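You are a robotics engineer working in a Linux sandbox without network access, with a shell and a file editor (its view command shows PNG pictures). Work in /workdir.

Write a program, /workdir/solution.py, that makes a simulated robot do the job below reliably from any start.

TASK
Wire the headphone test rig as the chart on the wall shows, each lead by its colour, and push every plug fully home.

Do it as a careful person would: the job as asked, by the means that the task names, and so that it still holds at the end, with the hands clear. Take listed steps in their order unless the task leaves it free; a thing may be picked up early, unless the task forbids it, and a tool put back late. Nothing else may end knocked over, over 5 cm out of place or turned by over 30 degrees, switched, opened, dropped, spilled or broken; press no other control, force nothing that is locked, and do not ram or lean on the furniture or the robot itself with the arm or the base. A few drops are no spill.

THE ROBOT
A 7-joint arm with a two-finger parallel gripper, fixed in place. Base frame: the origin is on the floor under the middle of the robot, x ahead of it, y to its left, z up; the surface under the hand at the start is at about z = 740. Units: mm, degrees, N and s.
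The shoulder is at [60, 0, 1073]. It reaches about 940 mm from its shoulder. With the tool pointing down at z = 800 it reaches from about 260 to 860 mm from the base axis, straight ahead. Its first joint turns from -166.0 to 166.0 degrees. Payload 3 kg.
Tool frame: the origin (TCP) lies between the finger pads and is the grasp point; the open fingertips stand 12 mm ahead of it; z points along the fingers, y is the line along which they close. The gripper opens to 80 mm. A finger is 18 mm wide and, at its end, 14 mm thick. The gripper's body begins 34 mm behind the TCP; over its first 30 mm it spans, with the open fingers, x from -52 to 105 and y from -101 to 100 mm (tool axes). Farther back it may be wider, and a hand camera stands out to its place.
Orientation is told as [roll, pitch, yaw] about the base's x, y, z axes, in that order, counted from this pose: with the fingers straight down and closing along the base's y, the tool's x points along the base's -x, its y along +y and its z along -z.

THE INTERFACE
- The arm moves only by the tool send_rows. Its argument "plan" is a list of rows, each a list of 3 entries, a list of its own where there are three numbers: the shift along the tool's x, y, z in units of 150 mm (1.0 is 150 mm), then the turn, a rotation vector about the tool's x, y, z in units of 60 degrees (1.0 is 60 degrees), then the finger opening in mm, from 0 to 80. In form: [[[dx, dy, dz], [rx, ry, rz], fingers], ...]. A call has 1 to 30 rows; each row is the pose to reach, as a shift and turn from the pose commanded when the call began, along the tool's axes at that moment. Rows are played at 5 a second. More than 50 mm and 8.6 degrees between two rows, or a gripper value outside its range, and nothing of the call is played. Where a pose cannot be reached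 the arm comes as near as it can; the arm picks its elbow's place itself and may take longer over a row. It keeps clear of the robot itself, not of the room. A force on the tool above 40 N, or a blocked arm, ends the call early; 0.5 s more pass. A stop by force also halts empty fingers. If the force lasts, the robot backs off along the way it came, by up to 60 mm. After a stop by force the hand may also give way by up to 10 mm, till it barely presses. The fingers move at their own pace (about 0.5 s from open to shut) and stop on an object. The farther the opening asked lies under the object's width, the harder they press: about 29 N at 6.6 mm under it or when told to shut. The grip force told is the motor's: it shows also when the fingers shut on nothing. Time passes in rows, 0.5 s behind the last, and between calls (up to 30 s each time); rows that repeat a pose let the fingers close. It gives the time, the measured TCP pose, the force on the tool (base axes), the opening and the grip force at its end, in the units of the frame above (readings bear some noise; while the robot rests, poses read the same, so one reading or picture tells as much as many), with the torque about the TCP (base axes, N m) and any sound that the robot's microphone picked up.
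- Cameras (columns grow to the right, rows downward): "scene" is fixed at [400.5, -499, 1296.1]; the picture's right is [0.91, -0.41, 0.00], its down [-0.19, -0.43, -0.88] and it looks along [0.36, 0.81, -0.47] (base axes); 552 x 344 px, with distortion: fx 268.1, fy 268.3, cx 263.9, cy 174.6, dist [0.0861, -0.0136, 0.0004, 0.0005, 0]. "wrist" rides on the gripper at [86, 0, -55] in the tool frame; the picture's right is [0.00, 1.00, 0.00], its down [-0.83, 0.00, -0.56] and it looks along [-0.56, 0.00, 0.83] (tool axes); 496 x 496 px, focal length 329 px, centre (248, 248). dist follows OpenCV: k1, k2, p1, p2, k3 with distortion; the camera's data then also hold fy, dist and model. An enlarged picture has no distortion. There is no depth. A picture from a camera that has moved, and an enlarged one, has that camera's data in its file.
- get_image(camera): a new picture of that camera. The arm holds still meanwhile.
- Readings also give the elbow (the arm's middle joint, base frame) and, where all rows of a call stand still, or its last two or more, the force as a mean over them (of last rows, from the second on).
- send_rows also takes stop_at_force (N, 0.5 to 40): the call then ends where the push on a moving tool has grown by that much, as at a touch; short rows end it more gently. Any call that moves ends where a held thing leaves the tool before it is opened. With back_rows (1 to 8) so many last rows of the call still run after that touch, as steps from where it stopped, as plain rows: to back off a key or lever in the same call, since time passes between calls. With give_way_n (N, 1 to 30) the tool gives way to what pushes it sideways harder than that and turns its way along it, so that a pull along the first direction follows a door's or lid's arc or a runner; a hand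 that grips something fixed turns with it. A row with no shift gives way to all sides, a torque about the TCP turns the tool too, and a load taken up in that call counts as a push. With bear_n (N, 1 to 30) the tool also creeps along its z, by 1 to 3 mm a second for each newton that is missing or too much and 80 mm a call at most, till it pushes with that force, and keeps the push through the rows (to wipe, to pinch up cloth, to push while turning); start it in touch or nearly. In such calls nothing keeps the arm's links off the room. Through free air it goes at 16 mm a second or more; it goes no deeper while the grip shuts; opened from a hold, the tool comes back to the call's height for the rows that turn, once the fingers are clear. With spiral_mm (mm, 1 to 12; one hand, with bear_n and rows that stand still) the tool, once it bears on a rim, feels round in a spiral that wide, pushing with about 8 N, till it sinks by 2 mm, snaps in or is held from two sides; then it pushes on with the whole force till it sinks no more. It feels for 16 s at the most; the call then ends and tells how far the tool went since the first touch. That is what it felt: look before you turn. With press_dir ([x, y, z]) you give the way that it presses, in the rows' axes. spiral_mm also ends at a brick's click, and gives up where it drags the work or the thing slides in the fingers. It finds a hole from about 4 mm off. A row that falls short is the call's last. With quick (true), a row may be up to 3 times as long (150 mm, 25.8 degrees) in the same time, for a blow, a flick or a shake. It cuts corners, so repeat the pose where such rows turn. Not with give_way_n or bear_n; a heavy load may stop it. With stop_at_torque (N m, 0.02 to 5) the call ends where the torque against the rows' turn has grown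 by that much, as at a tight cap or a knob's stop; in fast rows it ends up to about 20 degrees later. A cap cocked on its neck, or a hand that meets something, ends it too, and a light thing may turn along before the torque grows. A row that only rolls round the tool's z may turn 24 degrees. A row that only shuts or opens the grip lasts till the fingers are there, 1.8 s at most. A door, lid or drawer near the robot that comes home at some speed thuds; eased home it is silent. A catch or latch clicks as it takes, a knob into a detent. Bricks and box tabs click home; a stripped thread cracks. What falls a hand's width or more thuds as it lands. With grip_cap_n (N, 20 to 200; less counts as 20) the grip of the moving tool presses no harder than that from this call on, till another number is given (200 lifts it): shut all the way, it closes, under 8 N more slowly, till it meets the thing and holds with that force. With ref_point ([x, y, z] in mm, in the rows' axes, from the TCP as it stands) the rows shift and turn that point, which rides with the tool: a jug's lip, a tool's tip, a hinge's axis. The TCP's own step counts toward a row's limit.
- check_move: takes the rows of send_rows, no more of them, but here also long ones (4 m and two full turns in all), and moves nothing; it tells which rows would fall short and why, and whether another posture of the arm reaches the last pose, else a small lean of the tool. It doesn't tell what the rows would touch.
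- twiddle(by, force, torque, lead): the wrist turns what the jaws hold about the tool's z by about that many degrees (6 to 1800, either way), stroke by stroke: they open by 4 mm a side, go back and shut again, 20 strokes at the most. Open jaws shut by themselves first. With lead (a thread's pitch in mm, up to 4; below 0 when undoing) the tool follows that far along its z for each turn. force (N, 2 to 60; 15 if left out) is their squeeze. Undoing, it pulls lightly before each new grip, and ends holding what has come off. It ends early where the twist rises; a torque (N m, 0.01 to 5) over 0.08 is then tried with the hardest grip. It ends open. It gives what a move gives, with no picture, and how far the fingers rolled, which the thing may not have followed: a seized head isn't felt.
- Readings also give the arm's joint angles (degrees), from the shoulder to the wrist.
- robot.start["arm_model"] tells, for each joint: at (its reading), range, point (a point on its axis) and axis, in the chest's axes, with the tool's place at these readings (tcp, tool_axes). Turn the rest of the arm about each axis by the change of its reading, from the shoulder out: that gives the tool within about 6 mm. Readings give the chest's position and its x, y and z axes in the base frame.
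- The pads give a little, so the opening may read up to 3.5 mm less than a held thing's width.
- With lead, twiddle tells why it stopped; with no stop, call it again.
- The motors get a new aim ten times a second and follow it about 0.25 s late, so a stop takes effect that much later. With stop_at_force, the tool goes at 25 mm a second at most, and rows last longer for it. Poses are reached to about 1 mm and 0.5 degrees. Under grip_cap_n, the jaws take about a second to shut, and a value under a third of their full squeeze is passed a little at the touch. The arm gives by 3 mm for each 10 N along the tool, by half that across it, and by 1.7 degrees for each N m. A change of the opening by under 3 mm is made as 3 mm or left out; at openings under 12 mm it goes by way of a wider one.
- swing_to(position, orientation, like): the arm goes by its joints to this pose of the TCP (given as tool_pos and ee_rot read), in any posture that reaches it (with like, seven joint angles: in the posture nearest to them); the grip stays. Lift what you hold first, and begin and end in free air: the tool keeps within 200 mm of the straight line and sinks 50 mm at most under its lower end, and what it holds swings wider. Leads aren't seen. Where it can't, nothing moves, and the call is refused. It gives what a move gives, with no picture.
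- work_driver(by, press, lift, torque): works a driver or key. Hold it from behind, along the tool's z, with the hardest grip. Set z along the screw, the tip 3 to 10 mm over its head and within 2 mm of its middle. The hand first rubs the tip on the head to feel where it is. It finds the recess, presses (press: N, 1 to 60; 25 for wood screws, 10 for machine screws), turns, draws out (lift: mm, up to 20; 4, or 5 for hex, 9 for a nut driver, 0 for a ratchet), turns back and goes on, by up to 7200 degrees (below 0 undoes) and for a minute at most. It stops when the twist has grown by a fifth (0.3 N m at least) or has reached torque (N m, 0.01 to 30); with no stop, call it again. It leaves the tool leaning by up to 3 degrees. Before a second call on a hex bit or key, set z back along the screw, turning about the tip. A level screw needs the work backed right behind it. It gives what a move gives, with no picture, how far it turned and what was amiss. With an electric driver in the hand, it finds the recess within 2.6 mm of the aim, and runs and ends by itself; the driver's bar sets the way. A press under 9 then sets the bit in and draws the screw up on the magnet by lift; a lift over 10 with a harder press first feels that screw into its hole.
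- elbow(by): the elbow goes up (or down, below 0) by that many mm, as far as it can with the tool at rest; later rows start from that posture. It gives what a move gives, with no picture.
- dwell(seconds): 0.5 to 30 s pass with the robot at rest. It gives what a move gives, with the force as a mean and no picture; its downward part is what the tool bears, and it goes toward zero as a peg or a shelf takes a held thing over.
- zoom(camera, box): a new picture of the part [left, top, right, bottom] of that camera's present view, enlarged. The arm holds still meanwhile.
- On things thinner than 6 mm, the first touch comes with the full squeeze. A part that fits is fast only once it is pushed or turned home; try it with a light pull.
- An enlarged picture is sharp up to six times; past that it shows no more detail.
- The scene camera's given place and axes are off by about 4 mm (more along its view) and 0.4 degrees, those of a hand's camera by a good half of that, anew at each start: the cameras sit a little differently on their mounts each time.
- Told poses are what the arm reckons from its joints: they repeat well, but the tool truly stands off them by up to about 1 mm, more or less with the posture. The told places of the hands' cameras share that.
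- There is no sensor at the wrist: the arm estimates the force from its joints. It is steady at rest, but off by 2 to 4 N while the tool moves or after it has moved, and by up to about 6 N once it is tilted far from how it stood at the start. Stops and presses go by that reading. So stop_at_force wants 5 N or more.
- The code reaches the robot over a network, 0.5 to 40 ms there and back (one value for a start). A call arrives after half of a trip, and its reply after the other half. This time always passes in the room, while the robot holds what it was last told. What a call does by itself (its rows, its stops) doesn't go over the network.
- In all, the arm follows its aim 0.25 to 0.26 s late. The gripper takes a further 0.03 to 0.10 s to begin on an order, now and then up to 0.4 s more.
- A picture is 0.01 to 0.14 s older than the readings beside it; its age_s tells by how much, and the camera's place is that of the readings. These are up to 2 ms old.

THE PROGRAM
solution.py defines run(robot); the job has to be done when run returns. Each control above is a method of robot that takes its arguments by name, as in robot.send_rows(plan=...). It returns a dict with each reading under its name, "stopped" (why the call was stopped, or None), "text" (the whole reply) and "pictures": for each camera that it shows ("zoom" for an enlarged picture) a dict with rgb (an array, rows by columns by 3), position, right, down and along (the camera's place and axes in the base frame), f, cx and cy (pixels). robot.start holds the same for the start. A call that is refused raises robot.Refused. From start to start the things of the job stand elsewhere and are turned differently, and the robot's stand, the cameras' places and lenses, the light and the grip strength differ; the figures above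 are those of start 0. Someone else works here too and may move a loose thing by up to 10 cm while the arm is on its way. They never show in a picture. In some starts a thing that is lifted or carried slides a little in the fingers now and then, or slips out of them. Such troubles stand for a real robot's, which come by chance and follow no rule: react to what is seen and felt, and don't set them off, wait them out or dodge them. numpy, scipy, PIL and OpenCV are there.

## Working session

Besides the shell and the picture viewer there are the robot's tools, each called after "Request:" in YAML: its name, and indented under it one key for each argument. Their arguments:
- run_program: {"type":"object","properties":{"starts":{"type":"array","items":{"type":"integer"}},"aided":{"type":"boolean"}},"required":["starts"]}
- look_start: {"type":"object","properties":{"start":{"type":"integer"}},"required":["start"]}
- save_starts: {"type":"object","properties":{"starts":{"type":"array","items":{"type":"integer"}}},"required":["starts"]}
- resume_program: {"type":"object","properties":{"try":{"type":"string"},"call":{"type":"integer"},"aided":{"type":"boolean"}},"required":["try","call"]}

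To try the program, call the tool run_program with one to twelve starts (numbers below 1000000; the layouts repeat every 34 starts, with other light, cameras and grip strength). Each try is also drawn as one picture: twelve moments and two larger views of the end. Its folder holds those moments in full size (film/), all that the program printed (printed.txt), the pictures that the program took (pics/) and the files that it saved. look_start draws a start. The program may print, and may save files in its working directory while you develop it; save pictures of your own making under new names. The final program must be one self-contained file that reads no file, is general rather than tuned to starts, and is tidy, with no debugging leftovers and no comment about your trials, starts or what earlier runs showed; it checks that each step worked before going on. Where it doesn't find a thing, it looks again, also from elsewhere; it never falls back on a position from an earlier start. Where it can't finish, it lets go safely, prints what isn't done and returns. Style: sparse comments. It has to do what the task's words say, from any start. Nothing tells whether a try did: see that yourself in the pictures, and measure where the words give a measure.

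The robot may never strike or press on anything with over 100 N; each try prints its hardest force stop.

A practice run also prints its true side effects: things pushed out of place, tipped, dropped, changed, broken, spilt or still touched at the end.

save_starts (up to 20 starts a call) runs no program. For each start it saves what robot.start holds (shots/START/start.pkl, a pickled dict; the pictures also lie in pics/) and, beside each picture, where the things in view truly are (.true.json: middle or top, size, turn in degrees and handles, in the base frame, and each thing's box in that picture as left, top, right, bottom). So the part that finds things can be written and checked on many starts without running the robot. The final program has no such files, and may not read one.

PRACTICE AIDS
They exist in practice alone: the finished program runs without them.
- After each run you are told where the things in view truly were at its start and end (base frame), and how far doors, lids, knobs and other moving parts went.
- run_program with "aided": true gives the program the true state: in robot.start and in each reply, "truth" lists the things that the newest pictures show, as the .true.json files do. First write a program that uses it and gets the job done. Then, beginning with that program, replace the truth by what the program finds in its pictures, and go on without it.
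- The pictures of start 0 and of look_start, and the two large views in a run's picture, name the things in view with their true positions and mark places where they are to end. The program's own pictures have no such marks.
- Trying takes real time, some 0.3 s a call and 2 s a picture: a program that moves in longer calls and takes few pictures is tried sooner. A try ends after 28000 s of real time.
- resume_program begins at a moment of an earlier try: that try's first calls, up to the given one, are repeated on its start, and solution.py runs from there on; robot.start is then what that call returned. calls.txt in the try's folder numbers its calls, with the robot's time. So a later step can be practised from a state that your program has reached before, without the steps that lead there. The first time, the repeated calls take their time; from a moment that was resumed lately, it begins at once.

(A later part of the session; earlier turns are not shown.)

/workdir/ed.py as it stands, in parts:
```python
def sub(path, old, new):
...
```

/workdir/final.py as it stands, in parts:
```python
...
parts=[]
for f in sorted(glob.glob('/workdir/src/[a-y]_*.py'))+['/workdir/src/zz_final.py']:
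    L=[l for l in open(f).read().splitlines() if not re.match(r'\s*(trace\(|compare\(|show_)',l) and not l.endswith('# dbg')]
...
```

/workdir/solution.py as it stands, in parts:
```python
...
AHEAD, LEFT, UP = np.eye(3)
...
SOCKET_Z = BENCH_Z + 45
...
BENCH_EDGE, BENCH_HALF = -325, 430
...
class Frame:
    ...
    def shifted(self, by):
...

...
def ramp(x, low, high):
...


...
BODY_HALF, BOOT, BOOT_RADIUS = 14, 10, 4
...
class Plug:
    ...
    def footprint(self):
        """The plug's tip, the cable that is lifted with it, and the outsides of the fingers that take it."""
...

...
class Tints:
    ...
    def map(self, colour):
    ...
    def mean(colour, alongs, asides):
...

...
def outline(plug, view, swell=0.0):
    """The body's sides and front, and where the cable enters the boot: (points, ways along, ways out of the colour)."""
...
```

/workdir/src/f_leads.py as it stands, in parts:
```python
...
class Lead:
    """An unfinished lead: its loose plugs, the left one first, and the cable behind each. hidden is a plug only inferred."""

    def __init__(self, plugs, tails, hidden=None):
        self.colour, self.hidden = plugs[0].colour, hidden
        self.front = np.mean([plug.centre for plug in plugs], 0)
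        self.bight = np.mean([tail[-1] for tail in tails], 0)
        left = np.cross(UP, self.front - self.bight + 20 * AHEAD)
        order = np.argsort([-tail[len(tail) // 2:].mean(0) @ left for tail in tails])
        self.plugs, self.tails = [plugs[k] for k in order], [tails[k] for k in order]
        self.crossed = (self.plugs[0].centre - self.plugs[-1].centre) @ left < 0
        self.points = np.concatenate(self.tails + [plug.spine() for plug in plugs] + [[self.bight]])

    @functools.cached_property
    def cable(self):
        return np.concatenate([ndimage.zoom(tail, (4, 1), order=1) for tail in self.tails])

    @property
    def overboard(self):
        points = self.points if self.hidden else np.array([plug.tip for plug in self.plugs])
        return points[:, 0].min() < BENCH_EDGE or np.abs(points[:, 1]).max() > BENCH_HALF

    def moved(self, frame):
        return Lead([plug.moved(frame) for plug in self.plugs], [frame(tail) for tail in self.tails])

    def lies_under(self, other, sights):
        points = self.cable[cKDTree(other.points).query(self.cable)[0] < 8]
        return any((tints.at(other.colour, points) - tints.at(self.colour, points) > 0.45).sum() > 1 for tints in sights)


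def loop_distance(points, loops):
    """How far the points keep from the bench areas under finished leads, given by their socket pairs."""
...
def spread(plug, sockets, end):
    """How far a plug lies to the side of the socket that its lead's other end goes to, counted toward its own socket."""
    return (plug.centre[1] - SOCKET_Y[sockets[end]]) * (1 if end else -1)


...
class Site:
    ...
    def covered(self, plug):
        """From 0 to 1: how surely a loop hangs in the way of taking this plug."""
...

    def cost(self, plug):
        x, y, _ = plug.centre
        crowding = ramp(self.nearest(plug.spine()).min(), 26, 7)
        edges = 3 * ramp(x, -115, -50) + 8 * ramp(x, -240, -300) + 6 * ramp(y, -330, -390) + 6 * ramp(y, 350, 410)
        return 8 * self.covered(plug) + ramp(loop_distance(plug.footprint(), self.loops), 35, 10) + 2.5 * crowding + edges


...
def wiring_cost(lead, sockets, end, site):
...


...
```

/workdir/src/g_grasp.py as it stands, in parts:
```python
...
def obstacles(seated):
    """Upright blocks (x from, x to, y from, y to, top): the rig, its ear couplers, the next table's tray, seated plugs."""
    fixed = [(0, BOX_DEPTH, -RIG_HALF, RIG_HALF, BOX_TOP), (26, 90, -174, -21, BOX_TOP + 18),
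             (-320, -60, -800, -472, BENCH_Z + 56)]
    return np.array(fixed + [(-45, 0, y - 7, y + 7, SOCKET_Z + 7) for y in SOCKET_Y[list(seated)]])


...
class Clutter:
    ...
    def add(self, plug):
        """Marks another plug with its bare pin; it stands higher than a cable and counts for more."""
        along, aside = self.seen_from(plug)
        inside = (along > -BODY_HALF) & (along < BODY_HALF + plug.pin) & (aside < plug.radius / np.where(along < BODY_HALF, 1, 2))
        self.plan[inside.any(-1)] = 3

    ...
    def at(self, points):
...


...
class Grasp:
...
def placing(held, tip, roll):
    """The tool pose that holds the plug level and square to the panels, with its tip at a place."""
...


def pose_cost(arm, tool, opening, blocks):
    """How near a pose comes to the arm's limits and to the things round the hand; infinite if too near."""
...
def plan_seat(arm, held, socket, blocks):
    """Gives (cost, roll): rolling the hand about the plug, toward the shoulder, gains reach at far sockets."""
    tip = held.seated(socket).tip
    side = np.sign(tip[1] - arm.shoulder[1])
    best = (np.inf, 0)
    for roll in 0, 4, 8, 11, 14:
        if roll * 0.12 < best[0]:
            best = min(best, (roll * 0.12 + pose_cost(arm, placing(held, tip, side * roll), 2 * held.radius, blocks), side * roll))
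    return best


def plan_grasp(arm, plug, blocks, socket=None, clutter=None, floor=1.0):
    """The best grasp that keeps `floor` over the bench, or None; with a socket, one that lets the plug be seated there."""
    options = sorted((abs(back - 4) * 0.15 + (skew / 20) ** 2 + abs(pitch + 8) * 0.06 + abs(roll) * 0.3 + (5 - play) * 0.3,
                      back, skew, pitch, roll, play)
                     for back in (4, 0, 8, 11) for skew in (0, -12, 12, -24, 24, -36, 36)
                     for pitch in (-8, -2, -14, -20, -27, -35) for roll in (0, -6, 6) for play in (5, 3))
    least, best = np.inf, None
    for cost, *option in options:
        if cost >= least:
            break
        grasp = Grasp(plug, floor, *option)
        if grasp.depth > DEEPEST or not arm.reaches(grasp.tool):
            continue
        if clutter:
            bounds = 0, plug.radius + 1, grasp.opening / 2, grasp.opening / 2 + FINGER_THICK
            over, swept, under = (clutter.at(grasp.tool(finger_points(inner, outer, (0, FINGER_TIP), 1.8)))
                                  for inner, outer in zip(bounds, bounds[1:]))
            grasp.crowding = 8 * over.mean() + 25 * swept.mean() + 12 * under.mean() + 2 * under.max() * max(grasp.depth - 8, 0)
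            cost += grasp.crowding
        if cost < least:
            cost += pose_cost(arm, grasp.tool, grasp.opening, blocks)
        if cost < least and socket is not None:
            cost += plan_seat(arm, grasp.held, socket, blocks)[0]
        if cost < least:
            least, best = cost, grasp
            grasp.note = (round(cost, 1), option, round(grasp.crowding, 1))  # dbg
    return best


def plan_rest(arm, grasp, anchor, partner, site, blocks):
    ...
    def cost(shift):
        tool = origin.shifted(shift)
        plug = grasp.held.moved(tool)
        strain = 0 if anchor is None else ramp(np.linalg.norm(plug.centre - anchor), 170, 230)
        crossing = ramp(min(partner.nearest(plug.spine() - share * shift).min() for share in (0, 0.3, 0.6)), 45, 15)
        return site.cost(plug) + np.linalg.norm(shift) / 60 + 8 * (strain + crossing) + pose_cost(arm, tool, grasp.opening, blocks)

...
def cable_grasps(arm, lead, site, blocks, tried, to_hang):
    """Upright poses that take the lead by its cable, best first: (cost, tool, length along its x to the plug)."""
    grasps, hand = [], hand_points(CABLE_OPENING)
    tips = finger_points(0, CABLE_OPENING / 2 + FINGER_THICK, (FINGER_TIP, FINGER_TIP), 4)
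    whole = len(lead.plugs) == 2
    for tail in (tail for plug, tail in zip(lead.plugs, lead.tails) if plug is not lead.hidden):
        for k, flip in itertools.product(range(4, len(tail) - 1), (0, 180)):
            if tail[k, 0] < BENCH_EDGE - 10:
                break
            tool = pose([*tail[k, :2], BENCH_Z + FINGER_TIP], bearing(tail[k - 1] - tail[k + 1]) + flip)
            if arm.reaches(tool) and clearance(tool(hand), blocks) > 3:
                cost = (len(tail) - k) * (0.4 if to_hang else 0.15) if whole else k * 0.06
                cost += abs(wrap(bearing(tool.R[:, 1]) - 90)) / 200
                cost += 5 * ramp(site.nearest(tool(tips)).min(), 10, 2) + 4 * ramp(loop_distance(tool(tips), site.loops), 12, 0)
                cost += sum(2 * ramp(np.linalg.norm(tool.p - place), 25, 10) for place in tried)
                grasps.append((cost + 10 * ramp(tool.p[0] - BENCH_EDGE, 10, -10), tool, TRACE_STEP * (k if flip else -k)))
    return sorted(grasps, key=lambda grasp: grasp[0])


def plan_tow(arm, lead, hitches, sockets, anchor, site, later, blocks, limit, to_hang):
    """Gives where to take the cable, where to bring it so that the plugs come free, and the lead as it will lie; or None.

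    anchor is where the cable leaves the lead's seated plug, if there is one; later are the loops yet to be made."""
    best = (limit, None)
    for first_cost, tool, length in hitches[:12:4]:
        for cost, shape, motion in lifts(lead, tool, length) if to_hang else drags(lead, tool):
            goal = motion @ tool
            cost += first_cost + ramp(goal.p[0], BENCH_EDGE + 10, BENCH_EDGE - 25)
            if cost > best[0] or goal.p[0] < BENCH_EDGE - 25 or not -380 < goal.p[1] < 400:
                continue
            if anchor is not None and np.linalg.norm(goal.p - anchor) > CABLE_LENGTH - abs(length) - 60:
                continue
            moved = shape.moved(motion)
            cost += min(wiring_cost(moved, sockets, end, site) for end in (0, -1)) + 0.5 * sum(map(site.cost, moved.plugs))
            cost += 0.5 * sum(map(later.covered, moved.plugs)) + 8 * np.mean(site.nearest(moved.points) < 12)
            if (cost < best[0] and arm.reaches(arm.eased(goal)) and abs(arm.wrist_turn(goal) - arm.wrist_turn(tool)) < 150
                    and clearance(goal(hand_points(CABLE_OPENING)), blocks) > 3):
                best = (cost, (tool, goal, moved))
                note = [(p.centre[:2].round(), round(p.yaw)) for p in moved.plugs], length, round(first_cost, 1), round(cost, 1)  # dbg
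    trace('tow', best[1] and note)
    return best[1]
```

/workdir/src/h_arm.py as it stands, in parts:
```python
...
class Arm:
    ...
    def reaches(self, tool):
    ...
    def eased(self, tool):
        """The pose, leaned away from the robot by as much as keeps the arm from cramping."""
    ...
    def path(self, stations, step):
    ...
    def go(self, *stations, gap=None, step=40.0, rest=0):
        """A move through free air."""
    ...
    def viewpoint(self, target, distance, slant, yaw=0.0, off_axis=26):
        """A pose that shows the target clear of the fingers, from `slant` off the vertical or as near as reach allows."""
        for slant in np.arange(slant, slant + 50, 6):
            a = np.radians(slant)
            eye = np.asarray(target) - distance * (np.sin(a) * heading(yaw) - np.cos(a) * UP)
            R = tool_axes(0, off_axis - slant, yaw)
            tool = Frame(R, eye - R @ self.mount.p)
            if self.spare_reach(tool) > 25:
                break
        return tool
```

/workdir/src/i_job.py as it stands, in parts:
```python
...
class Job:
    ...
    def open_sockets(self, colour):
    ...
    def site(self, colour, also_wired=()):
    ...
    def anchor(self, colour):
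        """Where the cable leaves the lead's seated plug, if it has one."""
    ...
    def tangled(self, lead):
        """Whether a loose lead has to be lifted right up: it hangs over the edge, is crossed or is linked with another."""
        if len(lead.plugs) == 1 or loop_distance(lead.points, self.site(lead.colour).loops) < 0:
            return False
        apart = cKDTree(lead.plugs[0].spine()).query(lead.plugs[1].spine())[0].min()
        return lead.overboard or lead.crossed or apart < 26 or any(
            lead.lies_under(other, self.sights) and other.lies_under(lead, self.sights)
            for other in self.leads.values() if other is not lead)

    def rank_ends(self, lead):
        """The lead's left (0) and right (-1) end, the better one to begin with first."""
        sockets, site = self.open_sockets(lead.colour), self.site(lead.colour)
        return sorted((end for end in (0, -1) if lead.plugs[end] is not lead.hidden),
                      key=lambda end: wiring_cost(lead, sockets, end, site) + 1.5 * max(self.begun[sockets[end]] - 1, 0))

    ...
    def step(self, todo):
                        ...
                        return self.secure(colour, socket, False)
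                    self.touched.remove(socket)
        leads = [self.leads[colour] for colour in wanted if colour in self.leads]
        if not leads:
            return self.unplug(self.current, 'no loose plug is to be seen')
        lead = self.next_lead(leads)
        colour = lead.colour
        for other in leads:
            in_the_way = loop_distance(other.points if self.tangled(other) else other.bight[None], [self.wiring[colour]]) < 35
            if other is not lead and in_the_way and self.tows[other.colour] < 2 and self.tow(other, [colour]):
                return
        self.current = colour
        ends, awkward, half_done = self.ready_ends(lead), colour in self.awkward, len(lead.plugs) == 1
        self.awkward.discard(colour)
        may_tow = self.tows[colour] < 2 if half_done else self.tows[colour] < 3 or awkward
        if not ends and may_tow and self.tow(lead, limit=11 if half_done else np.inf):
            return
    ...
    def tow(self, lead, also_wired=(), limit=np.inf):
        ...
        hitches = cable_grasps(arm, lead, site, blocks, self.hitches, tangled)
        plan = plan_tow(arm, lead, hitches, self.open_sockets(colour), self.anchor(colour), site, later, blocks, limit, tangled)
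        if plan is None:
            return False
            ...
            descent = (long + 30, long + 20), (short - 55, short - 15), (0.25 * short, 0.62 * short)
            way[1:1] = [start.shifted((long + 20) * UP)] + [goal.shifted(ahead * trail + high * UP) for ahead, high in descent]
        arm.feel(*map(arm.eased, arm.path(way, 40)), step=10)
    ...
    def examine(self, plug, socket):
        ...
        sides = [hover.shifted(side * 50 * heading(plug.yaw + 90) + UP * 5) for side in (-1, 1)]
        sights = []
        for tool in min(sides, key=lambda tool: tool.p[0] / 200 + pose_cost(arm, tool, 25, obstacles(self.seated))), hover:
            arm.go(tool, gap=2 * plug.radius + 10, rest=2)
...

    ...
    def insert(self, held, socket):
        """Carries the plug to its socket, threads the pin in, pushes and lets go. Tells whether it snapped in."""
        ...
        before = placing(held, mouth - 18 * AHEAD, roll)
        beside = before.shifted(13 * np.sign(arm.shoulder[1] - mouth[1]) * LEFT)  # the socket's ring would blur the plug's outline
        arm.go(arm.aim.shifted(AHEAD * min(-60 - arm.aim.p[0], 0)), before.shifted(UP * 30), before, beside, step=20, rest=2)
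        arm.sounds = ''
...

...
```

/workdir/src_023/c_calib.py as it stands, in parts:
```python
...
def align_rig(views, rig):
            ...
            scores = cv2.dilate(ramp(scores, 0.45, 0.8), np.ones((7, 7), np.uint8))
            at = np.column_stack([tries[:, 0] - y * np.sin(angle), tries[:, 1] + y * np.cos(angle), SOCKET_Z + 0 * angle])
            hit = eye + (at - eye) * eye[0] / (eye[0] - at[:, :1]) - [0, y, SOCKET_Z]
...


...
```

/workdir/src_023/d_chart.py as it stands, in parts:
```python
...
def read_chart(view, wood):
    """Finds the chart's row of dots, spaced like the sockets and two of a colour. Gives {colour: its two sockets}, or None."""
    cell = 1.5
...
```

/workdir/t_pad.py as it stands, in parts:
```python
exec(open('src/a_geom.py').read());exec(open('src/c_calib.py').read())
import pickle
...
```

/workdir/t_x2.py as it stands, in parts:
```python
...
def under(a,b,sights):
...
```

```bash
cd /workdir && cat > p.py <<'EOF'
import sys; sys.path.insert(0,'/workdir')
from ed import sub
sub('c_calib.py', "at = np.column_stack([tries[:, 0] - y * np.sin(angle), tries[:, 1] + y * np.cos(angle), SOCKET_Z + 0 * angle])",
 "at = tries * [1, 1, 0] + np.column_stack([-y * np.sin(angle), y * np.cos(angle), SOCKET_Z + 0 * angle])")
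sub('d_chart.py', "Finds the chart's row of dots, spaced like the sockets and two of a colour. Gives {colour: its two sockets}, or None.",
 "Finds the chart's row of dots, spaced like the sockets, two of a colour. Gives {colour: sockets} or None.")
sub('f_leads.py', "An unfinished lead: its loose plugs, the left one first, and the cable behind each. hidden is a plug only inferred.",
 "An unfinished lead: its loose plugs, left one first, and the cable behind each. hidden is an inferred plug.")
sub('f_leads.py', "        return any((tints.at(other.colour, points) - tints.at(self.colour, points) > 0.45).sum() > 1 for tints in sights)",
 "        return any((tints.at(other.colour, points) - tints.at(self.colour, points) > 0.45).sum() > 1\n                   for tints in sights)")
sub('f_leads.py', "How far a plug lies to the side of the socket that its lead's other end goes to, counted toward its own socket.",
 "How far a plug lies beside the socket of its lead's other end, counted toward its own socket.")
sub('f_leads.py', "        return 8 * self.covered(plug) + ramp(loop_distance(plug.footprint(), self.loops), 35, 10) + 2.5 * crowding + edges",
 "        near_loop = ramp(loop_distance(plug.footprint(), self.loops), 35, 10)\n        return 8 * self.covered(plug) + near_loop + 2.5 * crowding + edges")
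sub('g_grasp.py', "the rig, its ear couplers, the next table's tray, seated plugs.", "the rig, its couplers, the side tray, seated plugs.")
sub('g_grasp.py', "        inside = (along > -BODY_HALF) & (along < BODY_HALF + plug.pin) & (aside < plug.radius / np.where(along < BODY_HALF, 1, 2))",
 "        radius = plug.radius / np.where(along < BODY_HALF, 1, 2)\n        inside = (along > -BODY_HALF) & (along < BODY_HALF + plug.pin) & (aside < radius)")
sub('g_grasp.py', "            best = min(best, (roll * 0.12 + pose_cost(arm, placing(held, tip, side * roll), 2 * held.radius, blocks), side * roll))",
 "            cost = pose_cost(arm, placing(held, tip, side * roll), 2 * held.radius, blocks)\n            best = min(best, (roll * 0.12 + cost, side * roll))")
sub('g_grasp.py', "with a socket, one that lets the plug be seated there.", "with a socket, one that can seat the plug there.")
sub('g_grasp.py', """abs(pitch + 8) * 0.06 + abs(roll) * 0.3 + (5 - play) * 0.3,""", """abs(pitch + 8) * 0.06 + (abs(roll) + 5 - play) * 0.3,""")
sub('g_grasp.py', " + 12 * under.mean() + 2 * under.max() * max(grasp.depth - 8, 0)", " + 12 * under.mean()\n            grasp.crowding += 2 * under.max() * max(grasp.depth - 8, 0)")
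sub('g_grasp.py', "        return site.cost(plug) + np.linalg.norm(shift) / 60 + 8 * (strain + crossing) + pose_cost(arm, tool, grasp.opening, blocks)",
 "        return (site.cost(plug) + np.linalg.norm(shift) / 60 + 8 * (strain + crossing)\n                + pose_cost(arm, tool, grasp.opening, blocks))")
sub('g_grasp.py', ".min(), 10, 2) + 4 * ramp(loop_distance(tool(tips), site.loops), 12, 0)", ".min(), 10, 2) + 10 * ramp(tool.p[0] - BENCH_EDGE, 10, -10)\n                cost += 4 * ramp(loop_distance(tool(tips), site.loops), 12, 0)")
sub('g_grasp.py', "grasps.append((cost + 10 * ramp(tool.p[0] - BENCH_EDGE, 10, -10), tool,", "grasps.append((cost, tool,")
sub('g_grasp.py', "Gives where to take the cable, where to bring it so that the plugs come free, and the lead as it will lie; or None.",
 "Gives where to take the cable, where to bring it to free the plugs, and the lead as it will lie; or None.")
sub('g_grasp.py', """for end in (0, -1)) + 0.5 * sum(map(site.cost, moved.plugs))
            cost += 0.5 * sum(map(later.covered, moved.plugs)) + 8""", """for end in (0, -1))
            cost += 0.5 * sum(site.cost(plug) + later.covered(plug) for plug in moved.plugs)
            cost += 8""")
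sub('g_grasp.py', "arm.reaches(arm.eased(goal)) and abs(", "arm.reaches(arm.eased(goal))\n                    and abs(")
sub('h_arm.py', "from `slant` off the vertical or as near as reach allows.", "from `slant` off the vertical if reach allows.")
sub('i_job.py', "Whether a loose lead has to be lifted right up: it hangs over the edge, is crossed or is linked with another.",
 "Whether a loose lead has to be lifted right up: it hangs over the edge, is crossed or links with another.")
sub('i_job.py', """        return sorted((end for end in (0, -1) if lead.plugs[end] is not lead.hidden),
                      key=lambda end: wiring_cost(lead, sockets, end, site) + 1.5 * max(self.begun[sockets[end]] - 1, 0))""",
"""        costs = {end: wiring_cost(lead, sockets, end, site) + 1.5 * max(self.begun[sockets[end]] - 1, 0)
                 for end in (0, -1) if lead.plugs[end] is not lead.hidden}
        return sorted(costs, key=costs.get)""")
sub('i_job.py', "            in_the_way = loop_distance(other.points if self.tangled(other) else other.bight[None], [self.wiring[colour]]) < 35",
 "            points = other.points if self.tangled(other) else other.bight[None]\n            in_the_way = loop_distance(points, [self.wiring[colour]]) < 35")
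sub('i_job.py', "        plan = plan_tow(arm, lead, hitches, self.open_sockets(colour), self.anchor(colour), site, later, blocks, limit, tangled)",
 "        sockets, anchor = self.open_sockets(colour), self.anchor(colour)\n        plan = plan_tow(arm, lead, hitches, sockets, anchor, site, later, blocks, limit, tangled)")
sub('i_job.py', "            way[1:1] = [start.shifted((long + 20) * UP)] + [goal.shifted(ahead * trail + high * UP) for ahead, high in descent]",
 "            way[1:1] = [start.shifted((long + 20) * UP)] + [goal.shifted(x * trail + z * UP) for x, z in descent]")
sub('i_job.py', """        sights = []
        for tool in min(sides, key=lambda tool: tool.p[0] / 200 + pose_cost(arm, tool, 25, obstacles(self.seated))), hover:""",
"""        aside = min(sides, key=lambda tool: tool.p[0] / 200 + pose_cost(arm, tool, 25, obstacles(self.seated)))
        sights = []
        for tool in aside, hover:""")
sub('i_job.py', """        beside = before.shifted(13 * np.sign(arm.shoulder[1] - mouth[1]) * LEFT)  # the socket's ring would blur the plug's outline
        arm.go(arm.aim.shifted(AHEAD * min(-60 - arm.aim.p[0], 0)), before.shifted(UP * 30), before, beside, step=20, rest=2)""",
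"""        # The grip is checked beside the socket, whose ring would blur the plug's outline.
        beside = before.shifted(13 * np.sign(arm.shoulder[1] - mouth[1]) * LEFT)
        clear = arm.aim.shifted(AHEAD * min(-60 - arm.aim.p[0], 0))
        arm.go(clear, before.shifted(UP * 30), before, beside, step=20, rest=2)""")
EOF
python3 p.py && python3 final.py && awk 'length>120{print FNR": "length}' solution.py; md5sum solution.py; cp solution.py final_v1.py
```

```text
cc3dc19502f708b8f1fc247e03b8fa49  solution.py
```

Request:
run_program:
  starts: [306,307,308,309,311,313,317,319,320,322,323,324]

```text
start 306: the program ran to its end; ended at 689 s after 410 calls; force stops 0; side effects: none; picture: runs/033_start306/film.png
truly, at the start (base frame, mm): white lead middle [292.0, 399.0, 743.0]; white plug middle [329.0, 494.0, 746.0], turned -37.0 degrees; white plug middle [371.0, 462.0, 746.0], turned -37.0 degrees; red lead middle [168.0, 492.0, 743.0]; red plug middle [227.0, 573.0, 746.0], turned -51.0 degrees; red plug middle [260.0, 533.0, 746.0], turned -51.0 degrees; blue lead middle [400.0, 210.0, 743.0]; blue plug middle [490.0, 274.0, 747.0], turned -67.0 degrees; blue plug middle [507.0, 225.0, 747.0], turned -71.0 degrees; yellow lead middle [397.0, 305.0, 743.0]; yellow plug middle [420.0, 412.0, 747.0], turned -26.0 degrees; yellow plug middle [467.0, 389.0, 747.0], turned -26.0 degrees; green lead middle [617.0, 98.0, 743.0]; green plug middle [703.0, 151.0, 746.0], turned -74.0 degrees; green plug middle [718.0, 101.0, 746.0], turned -74.0 degrees; orange lead middle [506.0, 125.0, 743.0]
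truly, at the end (base frame, mm): white lead middle [327.0, 478.0, 765.0]; white plug middle [355.0, 583.0, 785.0], turned -45.0 degrees; white plug middle [434.0, 504.0, 785.0], turned -45.0 degrees; red lead middle [358.0, 447.0, 768.0]; red plug middle [385.0, 553.0, 785.0], turned -45.0 degrees; red plug middle [464.0, 474.0, 785.0], turned -45.0 degrees; blue lead middle [466.0, 339.0, 767.0]; blue plug middle [499.0, 450.0, 785.0], turned -45.0 degrees; blue plug middle [578.0, 370.0, 785.0], turned -45.0 degrees; yellow lead middle [497.0, 309.0, 765.0]; yellow plug middle [529.0, 420.0, 785.0], turned -45.0 degrees; yellow plug middle [608.0, 341.0, 785.0], turned -45.0 degrees; green lead middle [605.0, 199.0, 768.0]; green plug middle [632.0, 305.0, 785.0], turned -45.0 degrees; green plug middle [711.0, 226.0, 785.0], turned -45.0 degrees; orange lead middle [636.0, 170.0, 766.0]

start 307: the program ran to its end; ended at 717 s after 420 calls; force stops 0; side effects: none; picture: runs/033_start307/film.png
truly, at the start (base frame, mm): white lead middle [312.0, 368.0, 743.0]; white plug middle [355.0, 460.0, 746.0], turned -40.0 degrees; white plug middle [395.0, 427.0, 746.0], turned -40.0 degrees; red lead middle [180.0, 423.0, 743.0]; red plug middle [248.0, 497.0, 746.0], turned -58.0 degrees; red plug middle [276.0, 453.0, 746.0], turned -58.0 degrees; blue lead middle [449.0, 177.0, 743.0]; blue plug middle [517.0, 261.0, 747.0], turned -53.0 degrees; blue plug middle [549.0, 220.0, 747.0], turned -53.0 degrees; yellow lead middle [382.0, 276.0, 743.0]; yellow plug middle [462.0, 350.0, 747.0], turned -61.0 degrees; yellow plug middle [487.0, 304.0, 747.0], turned -61.0 degrees; green lead middle [769.0, -21.0, 743.0]; green plug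 middle [769.0, 80.0, 746.0], turned -15.0 degrees; green plug middle [819.0, 67.0, 746.0], turned -15.0 degrees; orange lead middle [501.0, 34.0, 743.0]
truly, at the end (base frame, mm): white lead middle [363.0, 442.0, 767.0]; white plug middle [469.0, 468.0, 785.0], turned -45.0 degrees; red lead middle [393.0, 412.0, 768.0]; red plug middle [420.0, 518.0, 785.0], turned -45.0 degrees; red plug middle [499.0, 438.0, 785.0], turned -45.0 degrees; blue lead middle [502.0, 303.0, 766.0]; blue plug middle [535.0, 414.0, 785.0], turned -45.0 degrees; blue plug middle [614.0, 335.0, 785.0], turned -45.0 degrees; yellow lead middle [533.0, 272.0, 767.0]; yellow plug middle [564.0, 385.0, 785.0], turned -45.0 degrees; yellow plug middle [643.0, 305.0, 785.0], turned -45.0 degrees; green lead middle [641.0, 163.0, 769.0]; green plug middle [668.0, 270.0, 785.0], turned -45.0 degrees; green plug middle [747.0, 191.0, 785.0], turned -45.0 degrees; orange lead middle [671.0, 134.0, 767.0]; orange plug middle [697.0, 240.0, 785.0], turned -45.0 degrees

start 308: the program ran to its end; ended at 646 s after 381 calls; force stops 0; side effects: none; picture: runs/033_start308/film.png
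truly, at the start (base frame, mm): white lead middle [334.0, 324.0, 744.0]; white plug middle [343.0, 426.0, 746.0], turned -18.0 degrees; white plug middle [393.0, 406.0, 746.0], turned -25.0 degrees; red lead middle [237.0, 562.0, 743.0]; red plug middle [301.0, 640.0, 746.0], turned -54.0 degrees; red plug middle [331.0, 598.0, 746.0], turned -54.0 degrees; blue lead middle [543.0, 233.0, 743.0]; blue plug middle [562.0, 341.0, 747.0], turned -24.0 degrees; blue plug middle [610.0, 319.0, 747.0], turned -24.0 degrees; yellow lead middle [382.0, 326.0, 743.0]; yellow plug middle [460.0, 402.0, 747.0], turned -59.0 degrees; yellow plug middle [486.0, 357.0, 747.0], turned -58.0 degrees; green lead middle [661.0, 78.0, 743.0]; green plug middle [677.0, 178.0, 746.0], turned -24.0 degrees; green plug middle [724.0, 157.0, 746.0], turned -24.0 degrees; orange lead middle [453.0, 163.0, 743.0]
truly, at the end (base frame, mm): white lead middle [363.0, 513.0, 766.0]; white plug middle [469.0, 539.0, 785.0], turned -45.0 degrees; red lead middle [394.0, 482.0, 767.0]; red plug middle [420.0, 588.0, 785.0], turned -45.0 degrees; red plug middle [499.0, 509.0, 785.0], turned -45.0 degrees; blue lead middle [502.0, 374.0, 767.0]; blue plug middle [535.0, 485.0, 785.0], turned -45.0 degrees; blue plug middle [614.0, 406.0, 785.0], turned -45.0 degrees; yellow lead middle [533.0, 344.0, 765.0]; yellow plug middle [564.0, 455.0, 785.0], turned -45.0 degrees; yellow plug middle [643.0, 376.0, 785.0], turned -45.0 degrees; green lead middle [641.0, 236.0, 766.0]; green plug middle [668.0, 341.0, 785.0], turned -45.0 degrees; green plug middle [747.0, 262.0, 785.0], turned -45.0 degrees; orange lead middle [671.0, 204.0, 767.0]; orange plug middle [697.0, 311.0, 785.0], turned -45.0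 degrees

start 309: the program ran to its end; ended at 617 s after 370 calls; force stops 0; side effects: none; picture: runs/033_start309/film.png
truly, at the start (base frame, mm): white lead middle [241.0, 371.0, 743.0]; white plug middle [302.0, 452.0, 746.0], turned -51.0 degrees; white plug middle [334.0, 412.0, 746.0], turned -51.0 degrees; red lead middle [168.0, 395.0, 743.0]; red plug middle [210.0, 486.0, 746.0], turned -40.0 degrees; red plug middle [250.0, 453.0, 746.0], turned -40.0 degrees; blue lead middle [404.0, 232.0, 743.0]; blue plug middle [483.0, 307.0, 747.0], turned -59.0 degrees; blue plug middle [510.0, 262.0, 747.0], turned -61.0 degrees; yellow lead middle [334.0, 254.0, 744.0]; yellow plug middle [375.0, 360.0, 747.0], turned -29.0 degrees; yellow plug middle [415.0, 322.0, 747.0], turned -37.0 degrees; green lead middle [662.0, 57.0, 743.0]; orange lead middle [525.0, 118.0, 743.0]
truly, at the end (base frame, mm): white lead middle [328.0, 477.0, 767.0]; white plug middle [434.0, 503.0, 785.0], turned -45.0 degrees; red lead middle [358.0, 447.0, 769.0]; red plug middle [385.0, 553.0, 785.0], turned -45.0 degrees; red plug middle [464.0, 474.0, 785.0], turned -45.0 degrees; blue lead middle [468.0, 338.0, 767.0]; blue plug middle [499.0, 450.0, 785.0], turned -45.0 degrees; blue plug middle [578.0, 371.0, 785.0], turned -45.0 degrees; yellow lead middle [497.0, 309.0, 767.0]; yellow plug middle [529.0, 420.0, 785.0], turned -45.0 degrees; yellow plug middle [608.0, 341.0, 785.0], turned -45.0 degrees; green lead middle [605.0, 200.0, 768.0]; green plug middle [632.0, 305.0, 785.0], turned -45.0 degrees; green plug middle [711.0, 226.0, 785.0], turned -45.0 degrees; orange lead middle [636.0, 170.0, 766.0]; orange plug middle [662.0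, 276.0, 785.0], turned -45.0 degrees

start 311: the program ran to its end; ended at 786 s after 441 calls; force stops 0; side effects: none; picture: runs/033_start311/film.png
truly, at the start (base frame, mm): white lead middle [362.0, 384.0, 743.0]; white plug middle [357.0, 486.0, 746.0], turned -12.0 degrees; white plug middle [408.0, 475.0, 746.0], turned -12.0 degrees; red lead middle [321.0, 494.0, 743.0]; red plug middle [345.0, 590.0, 746.0], turned -25.0 degrees; red plug middle [393.0, 568.0, 746.0], turned -25.0 degrees; blue lead middle [487.0, 188.0, 744.0]; blue plug middle [524.0, 291.0, 747.0], turned -34.0 degrees; blue plug middle [567.0, 262.0, 747.0], turned -34.0 degrees; yellow lead middle [455.0, 349.0, 743.0]; yellow plug middle [510.0, 444.0, 747.0], turned -44.0 degrees; yellow plug middle [547.0, 408.0, 747.0], turned -44.0 degrees; green lead middle [687.0, 107.0, 743.0]; green plug middle [718.0, 204.0, 746.0], turned -32.0 degrees; green plug middle [761.0, 176.0, 746.0], turned -32.0 degrees; orange lead middle [570.0, 252.0, 743.0]
truly, at the end (base frame, mm): white lead middle [363.0, 513.0, 767.0]; white plug middle [390.0, 618.0, 785.0], turned -45.0 degrees; white plug middle [470.0, 539.0, 785.0], turned -45.0 degrees; red lead middle [390.0, 486.0, 768.0]; red plug middle [420.0, 588.0, 785.0], turned -45.0 degrees; red plug middle [499.0, 509.0, 785.0], turned -45.0 degrees; blue lead middle [502.0, 374.0, 766.0]; blue plug middle [535.0, 485.0, 785.0], turned -45.0 degrees; blue plug middle [614.0, 406.0, 785.0], turned -45.0 degrees; yellow lead middle [532.0, 344.0, 768.0]; yellow plug middle [564.0, 455.0, 785.0], turned -45.0 degrees; yellow plug middle [643.0, 376.0, 785.0], turned -45.0 degrees; green lead middle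 [640.0, 235.0, 768.0]; green plug middle [668.0, 341.0, 785.0], turned -45.0 degrees; green plug middle [747.0, 262.0, 785.0], turned -45.0 degrees; orange lead middle [671.0, 205.0, 767.0]

start 313: the program ran to its end; ended at 679 s after 397 calls; force stops 0; side effects: none; picture: runs/033_start313/film.png
truly, at the start (base frame, mm): white lead middle [465.0, -34.0, 743.0]; white plug middle [562.0, -5.0, 746.0], turned -88.0 degrees; white plug middle [564.0, -57.0, 746.0], turned -88.0 degrees; red lead middle [553.0, 34.0, 743.0]; red plug middle [644.0, 74.0, 746.0], turned -79.0 degrees; red plug middle [654.0, 23.0, 746.0], turned -79.0 degrees; blue lead middle [528.0, -177.0, 743.0]; blue plug middle [636.0, -164.0, 747.0], turned -97.0 degrees; blue plug middle [629.0, -216.0, 747.0], turned -97.0 degrees; yellow lead middle [544.0, -93.0, 743.0]; yellow plug middle [652.0, -71.0, 747.0], turned -94.0 degrees; yellow plug middle [648.0, -123.0, 747.0], turned -94.0 degrees; green lead middle [517.0, -477.0, 743.0]; green plug middle [610.0, -436.0, 746.0], turned -81.0 degrees; green plug middle [618.0, -488.0, 746.0], turned -81.0 degrees; orange lead middle [575.0, -332.0, 743.0]
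truly, at the end (base frame, mm): white lead middle [619.0, 54.0, 767.0]; white plug middle [713.0, 111.0, 785.0], turned -90.0 degrees; white plug middle [713.0, -1.0, 785.0], turned -90.0 degrees; red lead middle [620.0, 16.0, 765.0]; red plug middle [713.0, 69.0, 785.0], turned -90.0 degrees; red plug middle [713.0, -43.0, 785.0], turned -90.0 degrees; blue lead middle [620.0, -141.0, 766.0]; blue plug middle [721.0, -85.0, 785.0], turned -90.0 degrees; blue plug middle [721.0, -197.0, 785.0], turned -90.0 degrees; yellow lead middle [620.0, -186.0, 764.0]; yellow plug middle [721.0, -127.0, 785.0], turned -90.0 degrees; yellow plug middle [721.0, -239.0, 785.0], turned -90.0 degrees; green lead middle [620.0, -337.0, 766.0]; green plug middle [713.0, -281.0, 785.0], turned -90.0 degrees; green plug middle [713.0, -393.0, 785.0], turned -90.0 degrees; orange lead middle [619.0, -381.0, 769.0]

start 317: the program ran to its end; ended at 765 s after 439 calls; force stops 0; side effects: none; picture: runs/033_start317/film.png
truly, at the start (base frame, mm): white lead middle [482.0, 401.0, 743.0]; white plug middle [490.0, 502.0, 746.0], turned -20.0 degrees; white plug middle [539.0, 485.0, 746.0], turned -20.0 degrees; red lead middle [377.0, 568.0, 743.0]; red plug middle [405.0, 666.0, 746.0], turned -31.0 degrees; red plug middle [450.0, 639.0, 746.0], turned -31.0 degrees; blue lead middle [552.0, 170.0, 743.0]; blue plug middle [610.0, 262.0, 747.0], turned -46.0 degrees; blue plug middle [646.0, 225.0, 747.0], turned -46.0 degrees; yellow lead middle [580.0, 280.0, 743.0]; yellow plug middle [636.0, 370.0, 747.0], turned -39.0 degrees; yellow plug middle [676.0, 337.0, 747.0], turned -39.0 degrees; green lead middle [729.0, -12.0, 743.0]; green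 plug middle [769.0, 81.0, 746.0], turned -38.0 degrees; green plug middle [810.0, 49.0, 746.0], turned -38.0 degrees; orange lead middle [636.0, 85.0, 743.0]
truly, at the end (base frame, mm): white lead middle [469.0, 477.0, 766.0]; white plug middle [496.0, 583.0, 785.0], turned -45.0 degrees; white plug middle [576.0, 503.0, 785.0], turned -45.0 degrees; red lead middle [499.0, 447.0, 768.0]; red plug middle [526.0, 553.0, 785.0], turned -45.0 degrees; red plug middle [605.0, 474.0, 785.0], turned -45.0 degrees; blue lead middle [609.0, 339.0, 764.0]; blue plug middle [641.0, 450.0, 785.0], turned -45.0 degrees; blue plug middle [720.0, 370.0, 785.0], turned -45.0 degrees; yellow lead middle [632.0, 315.0, 767.0]; yellow plug middle [670.0, 420.0, 785.0], turned -45.0 degrees; yellow plug middle [750.0, 341.0, 785.0], turned -45.0 degrees; green lead middle [746.0, 200.0, 768.0]; green plug middle [774.0, 305.0, 785.0], turned -45.0 degrees; green plug middle [853.0, 226.0, 785.0], turned -45.0 degrees; orange lead middle [777.0, 169.0, 766.0]

start 319: the program ran to its end; ended at 652 s after 385 calls; force stops 0; side effects: none; picture: runs/033_start319/film.png
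truly, at the start (base frame, mm): white lead middle [295.0, 318.0, 744.0]; white plug middle [349.0, 402.0, 746.0], turned -47.0 degrees; white plug middle [382.0, 370.0, 746.0], turned -49.0 degrees; red lead middle [199.0, 456.0, 743.0]; red plug middle [259.0, 538.0, 746.0], turned -51.0 degrees; red plug middle [291.0, 497.0, 746.0], turned -51.0 degrees; blue lead middle [503.0, 220.0, 743.0]; blue plug middle [580.0, 296.0, 747.0], turned -59.0 degrees; blue plug middle [607.0, 252.0, 747.0], turned -59.0 degrees; yellow lead middle [340.0, 294.0, 743.0]; yellow plug middle [440.0, 339.0, 747.0], turned -80.0 degrees; yellow plug middle [448.0, 287.0, 747.0], turned -79.0 degrees; green lead middle [750.0, -2.0, 743.0]; green plug middle [800.0, 86.0, 746.0], turned -44.0 degrees; green plug middle [837.0, 50.0, 746.0], turned -44.0 degrees; orange lead middle [637.0, 76.0, 743.0]
truly, at the end (base frame, mm): white lead middle [363.0, 442.0, 767.0]; white plug middle [390.0, 547.0, 785.0], turned -45.0 degrees; white plug middle [469.0, 468.0, 785.0], turned -45.0 degrees; red lead middle [393.0, 411.0, 769.0]; red plug middle [420.0, 518.0, 785.0], turned -45.0 degrees; red plug middle [499.0, 438.0, 785.0], turned -45.0 degrees; blue lead middle [503.0, 303.0, 766.0]; blue plug middle [535.0, 414.0, 785.0], turned -45.0 degrees; blue plug middle [614.0, 335.0, 785.0], turned -45.0 degrees; yellow lead middle [533.0, 273.0, 764.0]; yellow plug middle [564.0, 385.0, 785.0], turned -45.0 degrees; yellow plug middle [643.0, 305.0, 785.0], turned -45.0 degrees; green lead middle [641.0, 163.0, 769.0]; green plug middle [668.0, 270.0, 785.0], turned -45.0 degrees; green plug middle [747.0, 191.0, 785.0], turned -45.0 degrees; orange lead middle [671.0, 134.0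, 767.0]

start 320: the program ran to its end; ended at 642 s after 378 calls; force stops 0; side effects: none; picture: runs/033_start320/film.png
truly, at the start (base frame, mm): white lead middle [239.0, 396.0, 743.0]; white plug middle [310.0, 469.0, 746.0], turned -59.0 degrees; white plug middle [337.0, 424.0, 746.0], turned -59.0 degrees; red lead middle [183.0, 455.0, 743.0]; red plug middle [202.0, 555.0, 746.0], turned -26.0 degrees; red plug middle [249.0, 532.0, 746.0], turned -26.0 degrees; blue lead middle [369.0, 184.0, 743.0]; blue plug middle [465.0, 236.0, 747.0], turned -75.0 degrees; blue plug middle [478.0, 186.0, 747.0], turned -75.0 degrees; yellow lead middle [294.0, 278.0, 743.0]; yellow plug middle [377.0, 348.0, 747.0], turned -64.0 degrees; yellow plug middle [400.0, 302.0, 747.0], turned -64.0 degrees; green lead middle [491.0, -28.0, 743.0]; green plug middle [552.0, 53.0, 746.0], turned -52.0 degrees; green plug middle [584.0, 12.0, 746.0], turned -52.0 degrees; orange lead middle [570.0, 66.0, 743.0]
truly, at the end (base frame, mm): white lead middle [292.0, 443.0, 765.0]; white plug middle [399.0, 468.0, 784.0], turned -44.0 degrees; red lead middle [323.0, 412.0, 767.0]; red plug middle [349.0, 518.0, 785.0], turned -45.0 degrees; red plug middle [428.0, 438.0, 785.0], turned -45.0 degrees; blue lead middle [432.0, 304.0, 765.0]; blue plug middle [464.0, 414.0, 785.0], turned -45.0 degrees; blue plug middle [543.0, 335.0, 785.0], turned -45.0 degrees; yellow lead middle [462.0, 273.0, 767.0]; yellow plug middle [494.0, 385.0, 785.0], turned -45.0 degrees; yellow plug middle [573.0, 305.0, 785.0], turned -45.0 degrees; green lead middle [570.0, 165.0, 766.0]; green plug middle [597.0, 270.0, 785.0], turned -45.0 degrees; green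 plug middle [676.0, 191.0, 785.0], turned -45.0 degrees; orange lead middle [600.0, 135.0, 767.0]; orange plug middle [627.0, 240.0, 785.0], turned -45.0 degrees

start 322: the program ran to its end; ended at 649 s after 382 calls; force stops 0; side effects: none; picture: runs/033_start322/film.png
truly, at the start (base frame, mm): white lead middle [300.0, 387.0, 743.0]; red lead middle [249.0, 460.0, 743.0]; blue lead middle [440.0, 259.0, 743.0]; blue plug middle [548.0, 275.0, 747.0], turned -67.0 degrees; yellow lead middle [314.0, 298.0, 743.0]; green lead middle [781.0, 53.0, 743.0]; green plug middle [802.0, 152.0, 746.0], turned -27.0 degrees; green plug middle [849.0, 128.0, 746.0], turned -27.0 degrees; orange lead middle [552.0, 97.0, 743.0]; orange plug middle [598.0, 187.0, 746.0], turned -42.0 degrees; orange plug middle [637.0, 152.0, 746.0], turned -42.0 degrees
truly, at the end (base frame, mm): white lead middle [328.0, 477.0, 767.0]; white plug middle [434.0, 503.0, 785.0], turned -45.0 degrees; red lead middle [358.0, 447.0, 769.0]; red plug middle [385.0, 553.0, 785.0], turned -45.0 degrees; red plug middle [464.0, 474.0, 785.0], turned -45.0 degrees; blue lead middle [467.0, 339.0, 765.0]; blue plug middle [499.0, 450.0, 785.0], turned -45.0 degrees; blue plug middle [578.0, 371.0, 785.0], turned -45.0 degrees; yellow lead middle [497.0, 308.0, 767.0]; yellow plug middle [529.0, 420.0, 785.0], turned -45.0 degrees; yellow plug middle [608.0, 341.0, 785.0], turned -45.0 degrees; green lead middle [606.0, 200.0, 766.0]; green plug middle [632.0, 305.0, 785.0], turned -45.0 degrees; green plug middle [711.0, 226.0, 785.0], turned -45.0 degrees; orange lead middle [636.0, 169.0, 766.0]; orange plug middle [662.0, 276.0, 785.0], turned -44.0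 degrees

start 323: the program ran to its end; ended at 832 s after 460 calls; force stops 0; side effects: none; picture: runs/033_start323/film.png
truly, at the start (base frame, mm): white lead middle [314.0, 222.0, 743.0]; white plug middle [368.0, 308.0, 746.0], turned -47.0 degrees; white plug middle [403.0, 270.0, 746.0], turned -47.0 degrees; red lead middle [277.0, 397.0, 743.0]; red plug middle [358.0, 457.0, 746.0], turned -69.0 degrees; red plug middle [377.0, 408.0, 746.0], turned -69.0 degrees; blue lead middle [569.0, 88.0, 746.0]; blue plug middle [632.0, 174.0, 747.0], turned -46.0 degrees; blue plug middle [668.0, 137.0, 747.0], turned -46.0 degrees; yellow lead middle [443.0, 128.0, 743.0]; yellow plug middle [466.0, 234.0, 747.0], turned -26.0 degrees; yellow plug middle [512.0, 212.0, 747.0], turned -26.0 degrees; green lead middle [630.0, -145.0, 743.0]; green plug middle [687.0, -61.0, 746.0], turned -49.0 degrees; green plug middle [721.0, -100.0, 746.0], turned -49.0 degrees; orange lead middle [518.0, 29.0, 743.0]
truly, at the end (base frame, mm): white lead middle [398.0, 336.0, 767.0]; white plug middle [426.0, 441.0, 785.0], turned -45.0 degrees; white plug middle [505.0, 362.0, 785.0], turned -45.0 degrees; red lead middle [429.0, 305.0, 768.0]; red plug middle [455.0, 412.0, 785.0], turned -45.0 degrees; red plug middle [535.0, 332.0, 785.0], turned -45.0 degrees; blue lead middle [535.0, 200.0, 767.0]; blue plug middle [570.0, 308.0, 785.0], turned -45.0 degrees; blue plug middle [649.0, 229.0, 785.0], turned -45.0 degrees; yellow lead middle [567.0, 167.0, 769.0]; yellow plug middle [600.0, 279.0, 785.0], turned -45.0 degrees; yellow plug middle [679.0, 199.0, 785.0], turned -45.0 degrees; green lead middle [681.0, 55.0, 767.0]; green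 plug middle [703.0, 164.0, 785.0], turned -45.0 degrees; green plug middle [782.0, 85.0, 785.0], turned -45.0 degrees; orange lead middle [704.0, 30.0, 773.0]

start 324: the program ran to its end; ended at 806 s after 449 calls; force stops 0; side effects: none; picture: runs/033_start324/film.png
truly, at the start (base frame, mm): white lead middle [300.0, 315.0, 743.0]; white plug middle [372.0, 386.0, 746.0], turned -61.0 degrees; white plug middle [398.0, 340.0, 746.0], turned -60.0 degrees; red lead middle [359.0, 397.0, 743.0]; red plug middle [415.0, 448.0, 746.0], turned -32.0 degrees; red plug middle [459.0, 420.0, 746.0], turned -32.0 degrees; blue lead middle [485.0, 168.0, 743.0]; blue plug middle [579.0, 222.0, 747.0], turned -74.0 degrees; blue plug middle [593.0, 172.0, 747.0], turned -74.0 degrees; yellow lead middle [410.0, 251.0, 743.0]; yellow plug middle [495.0, 319.0, 747.0], turned -65.0 degrees; yellow plug middle [517.0, 272.0, 747.0], turned -65.0 degrees; green lead middle [723.0, -8.0, 743.0]; green plug middle [749.0, 90.0, 746.0], turned -30.0 degrees; green plug middle [794.0, 64.0, 746.0], turned -30.0 degrees; orange lead middle [632.0, 66.0, 743.0]
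truly, at the end (base frame, mm): white lead middle [398.0, 408.0, 764.0]; white plug middle [426.0, 512.0, 785.0], turned -45.0 degrees; white plug middle [505.0, 433.0, 785.0], turned -45.0 degrees; red lead middle [416.0, 404.0, 772.0]; red plug middle [455.0, 482.0, 785.0], turned -45.0 degrees; red plug middle [535.0, 403.0, 785.0], turned -45.0 degrees; blue lead middle [538.0, 268.0, 766.0]; blue plug middle [570.0, 379.0, 785.0], turned -45.0 degrees; blue plug middle [649.0, 300.0, 785.0], turned -45.0 degrees; yellow lead middle [568.0, 237.0, 768.0]; yellow plug middle [600.0, 349.0, 785.0], turned -45.0 degrees; yellow plug middle [679.0, 270.0, 785.0], turned -45.0 degrees; green lead middle [676.0, 129.0, 768.0]; green plug middle [703.0, 235.0, 785.0], turned -45.0 degrees; green plug middle [782.0, 156.0, 785.0], turned -45.0 degrees; orange lead middle [706.0, 98.0, 770.0]
```

```bash
cd /workdir && md5sum solution.py final_v1.py && wc -l solution.py && ls runs | tail -15 && ls runs/033_start306 && ls runs/033_start306/film && ls runs/033_start306/pics | tail
```

```text
cc3dc19502f708b8f1fc247e03b8fa49  solution.py
cc3dc19502f708b8f1fc247e03b8fa49  final_v1.py
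1640 solution.py
032_start180
032_start185
032_start216
033_start306
033_start307
033_start308
033_start309
033_start311
033_start313
033_start317
033_start319
033_start320
033_start322
033_start323
033_start324
calls.txt
film
film.png
pics
printed.txt
solution.py
00_0s.png
01_27s.png
02_65s.png
03_92s.png
04_116s.png
05_166s.png
06_210s.png
07_293s.png
08_369s.png
09_464s.png
10_645s.png
11_689s.png
447_zoom.json
447_zoom.png
449_zoom.json
449_zoom.png
451_zoom.json
451_zoom.png
454_zoom.json
454_zoom.png
456_zoom.json
456_zoom.png
```

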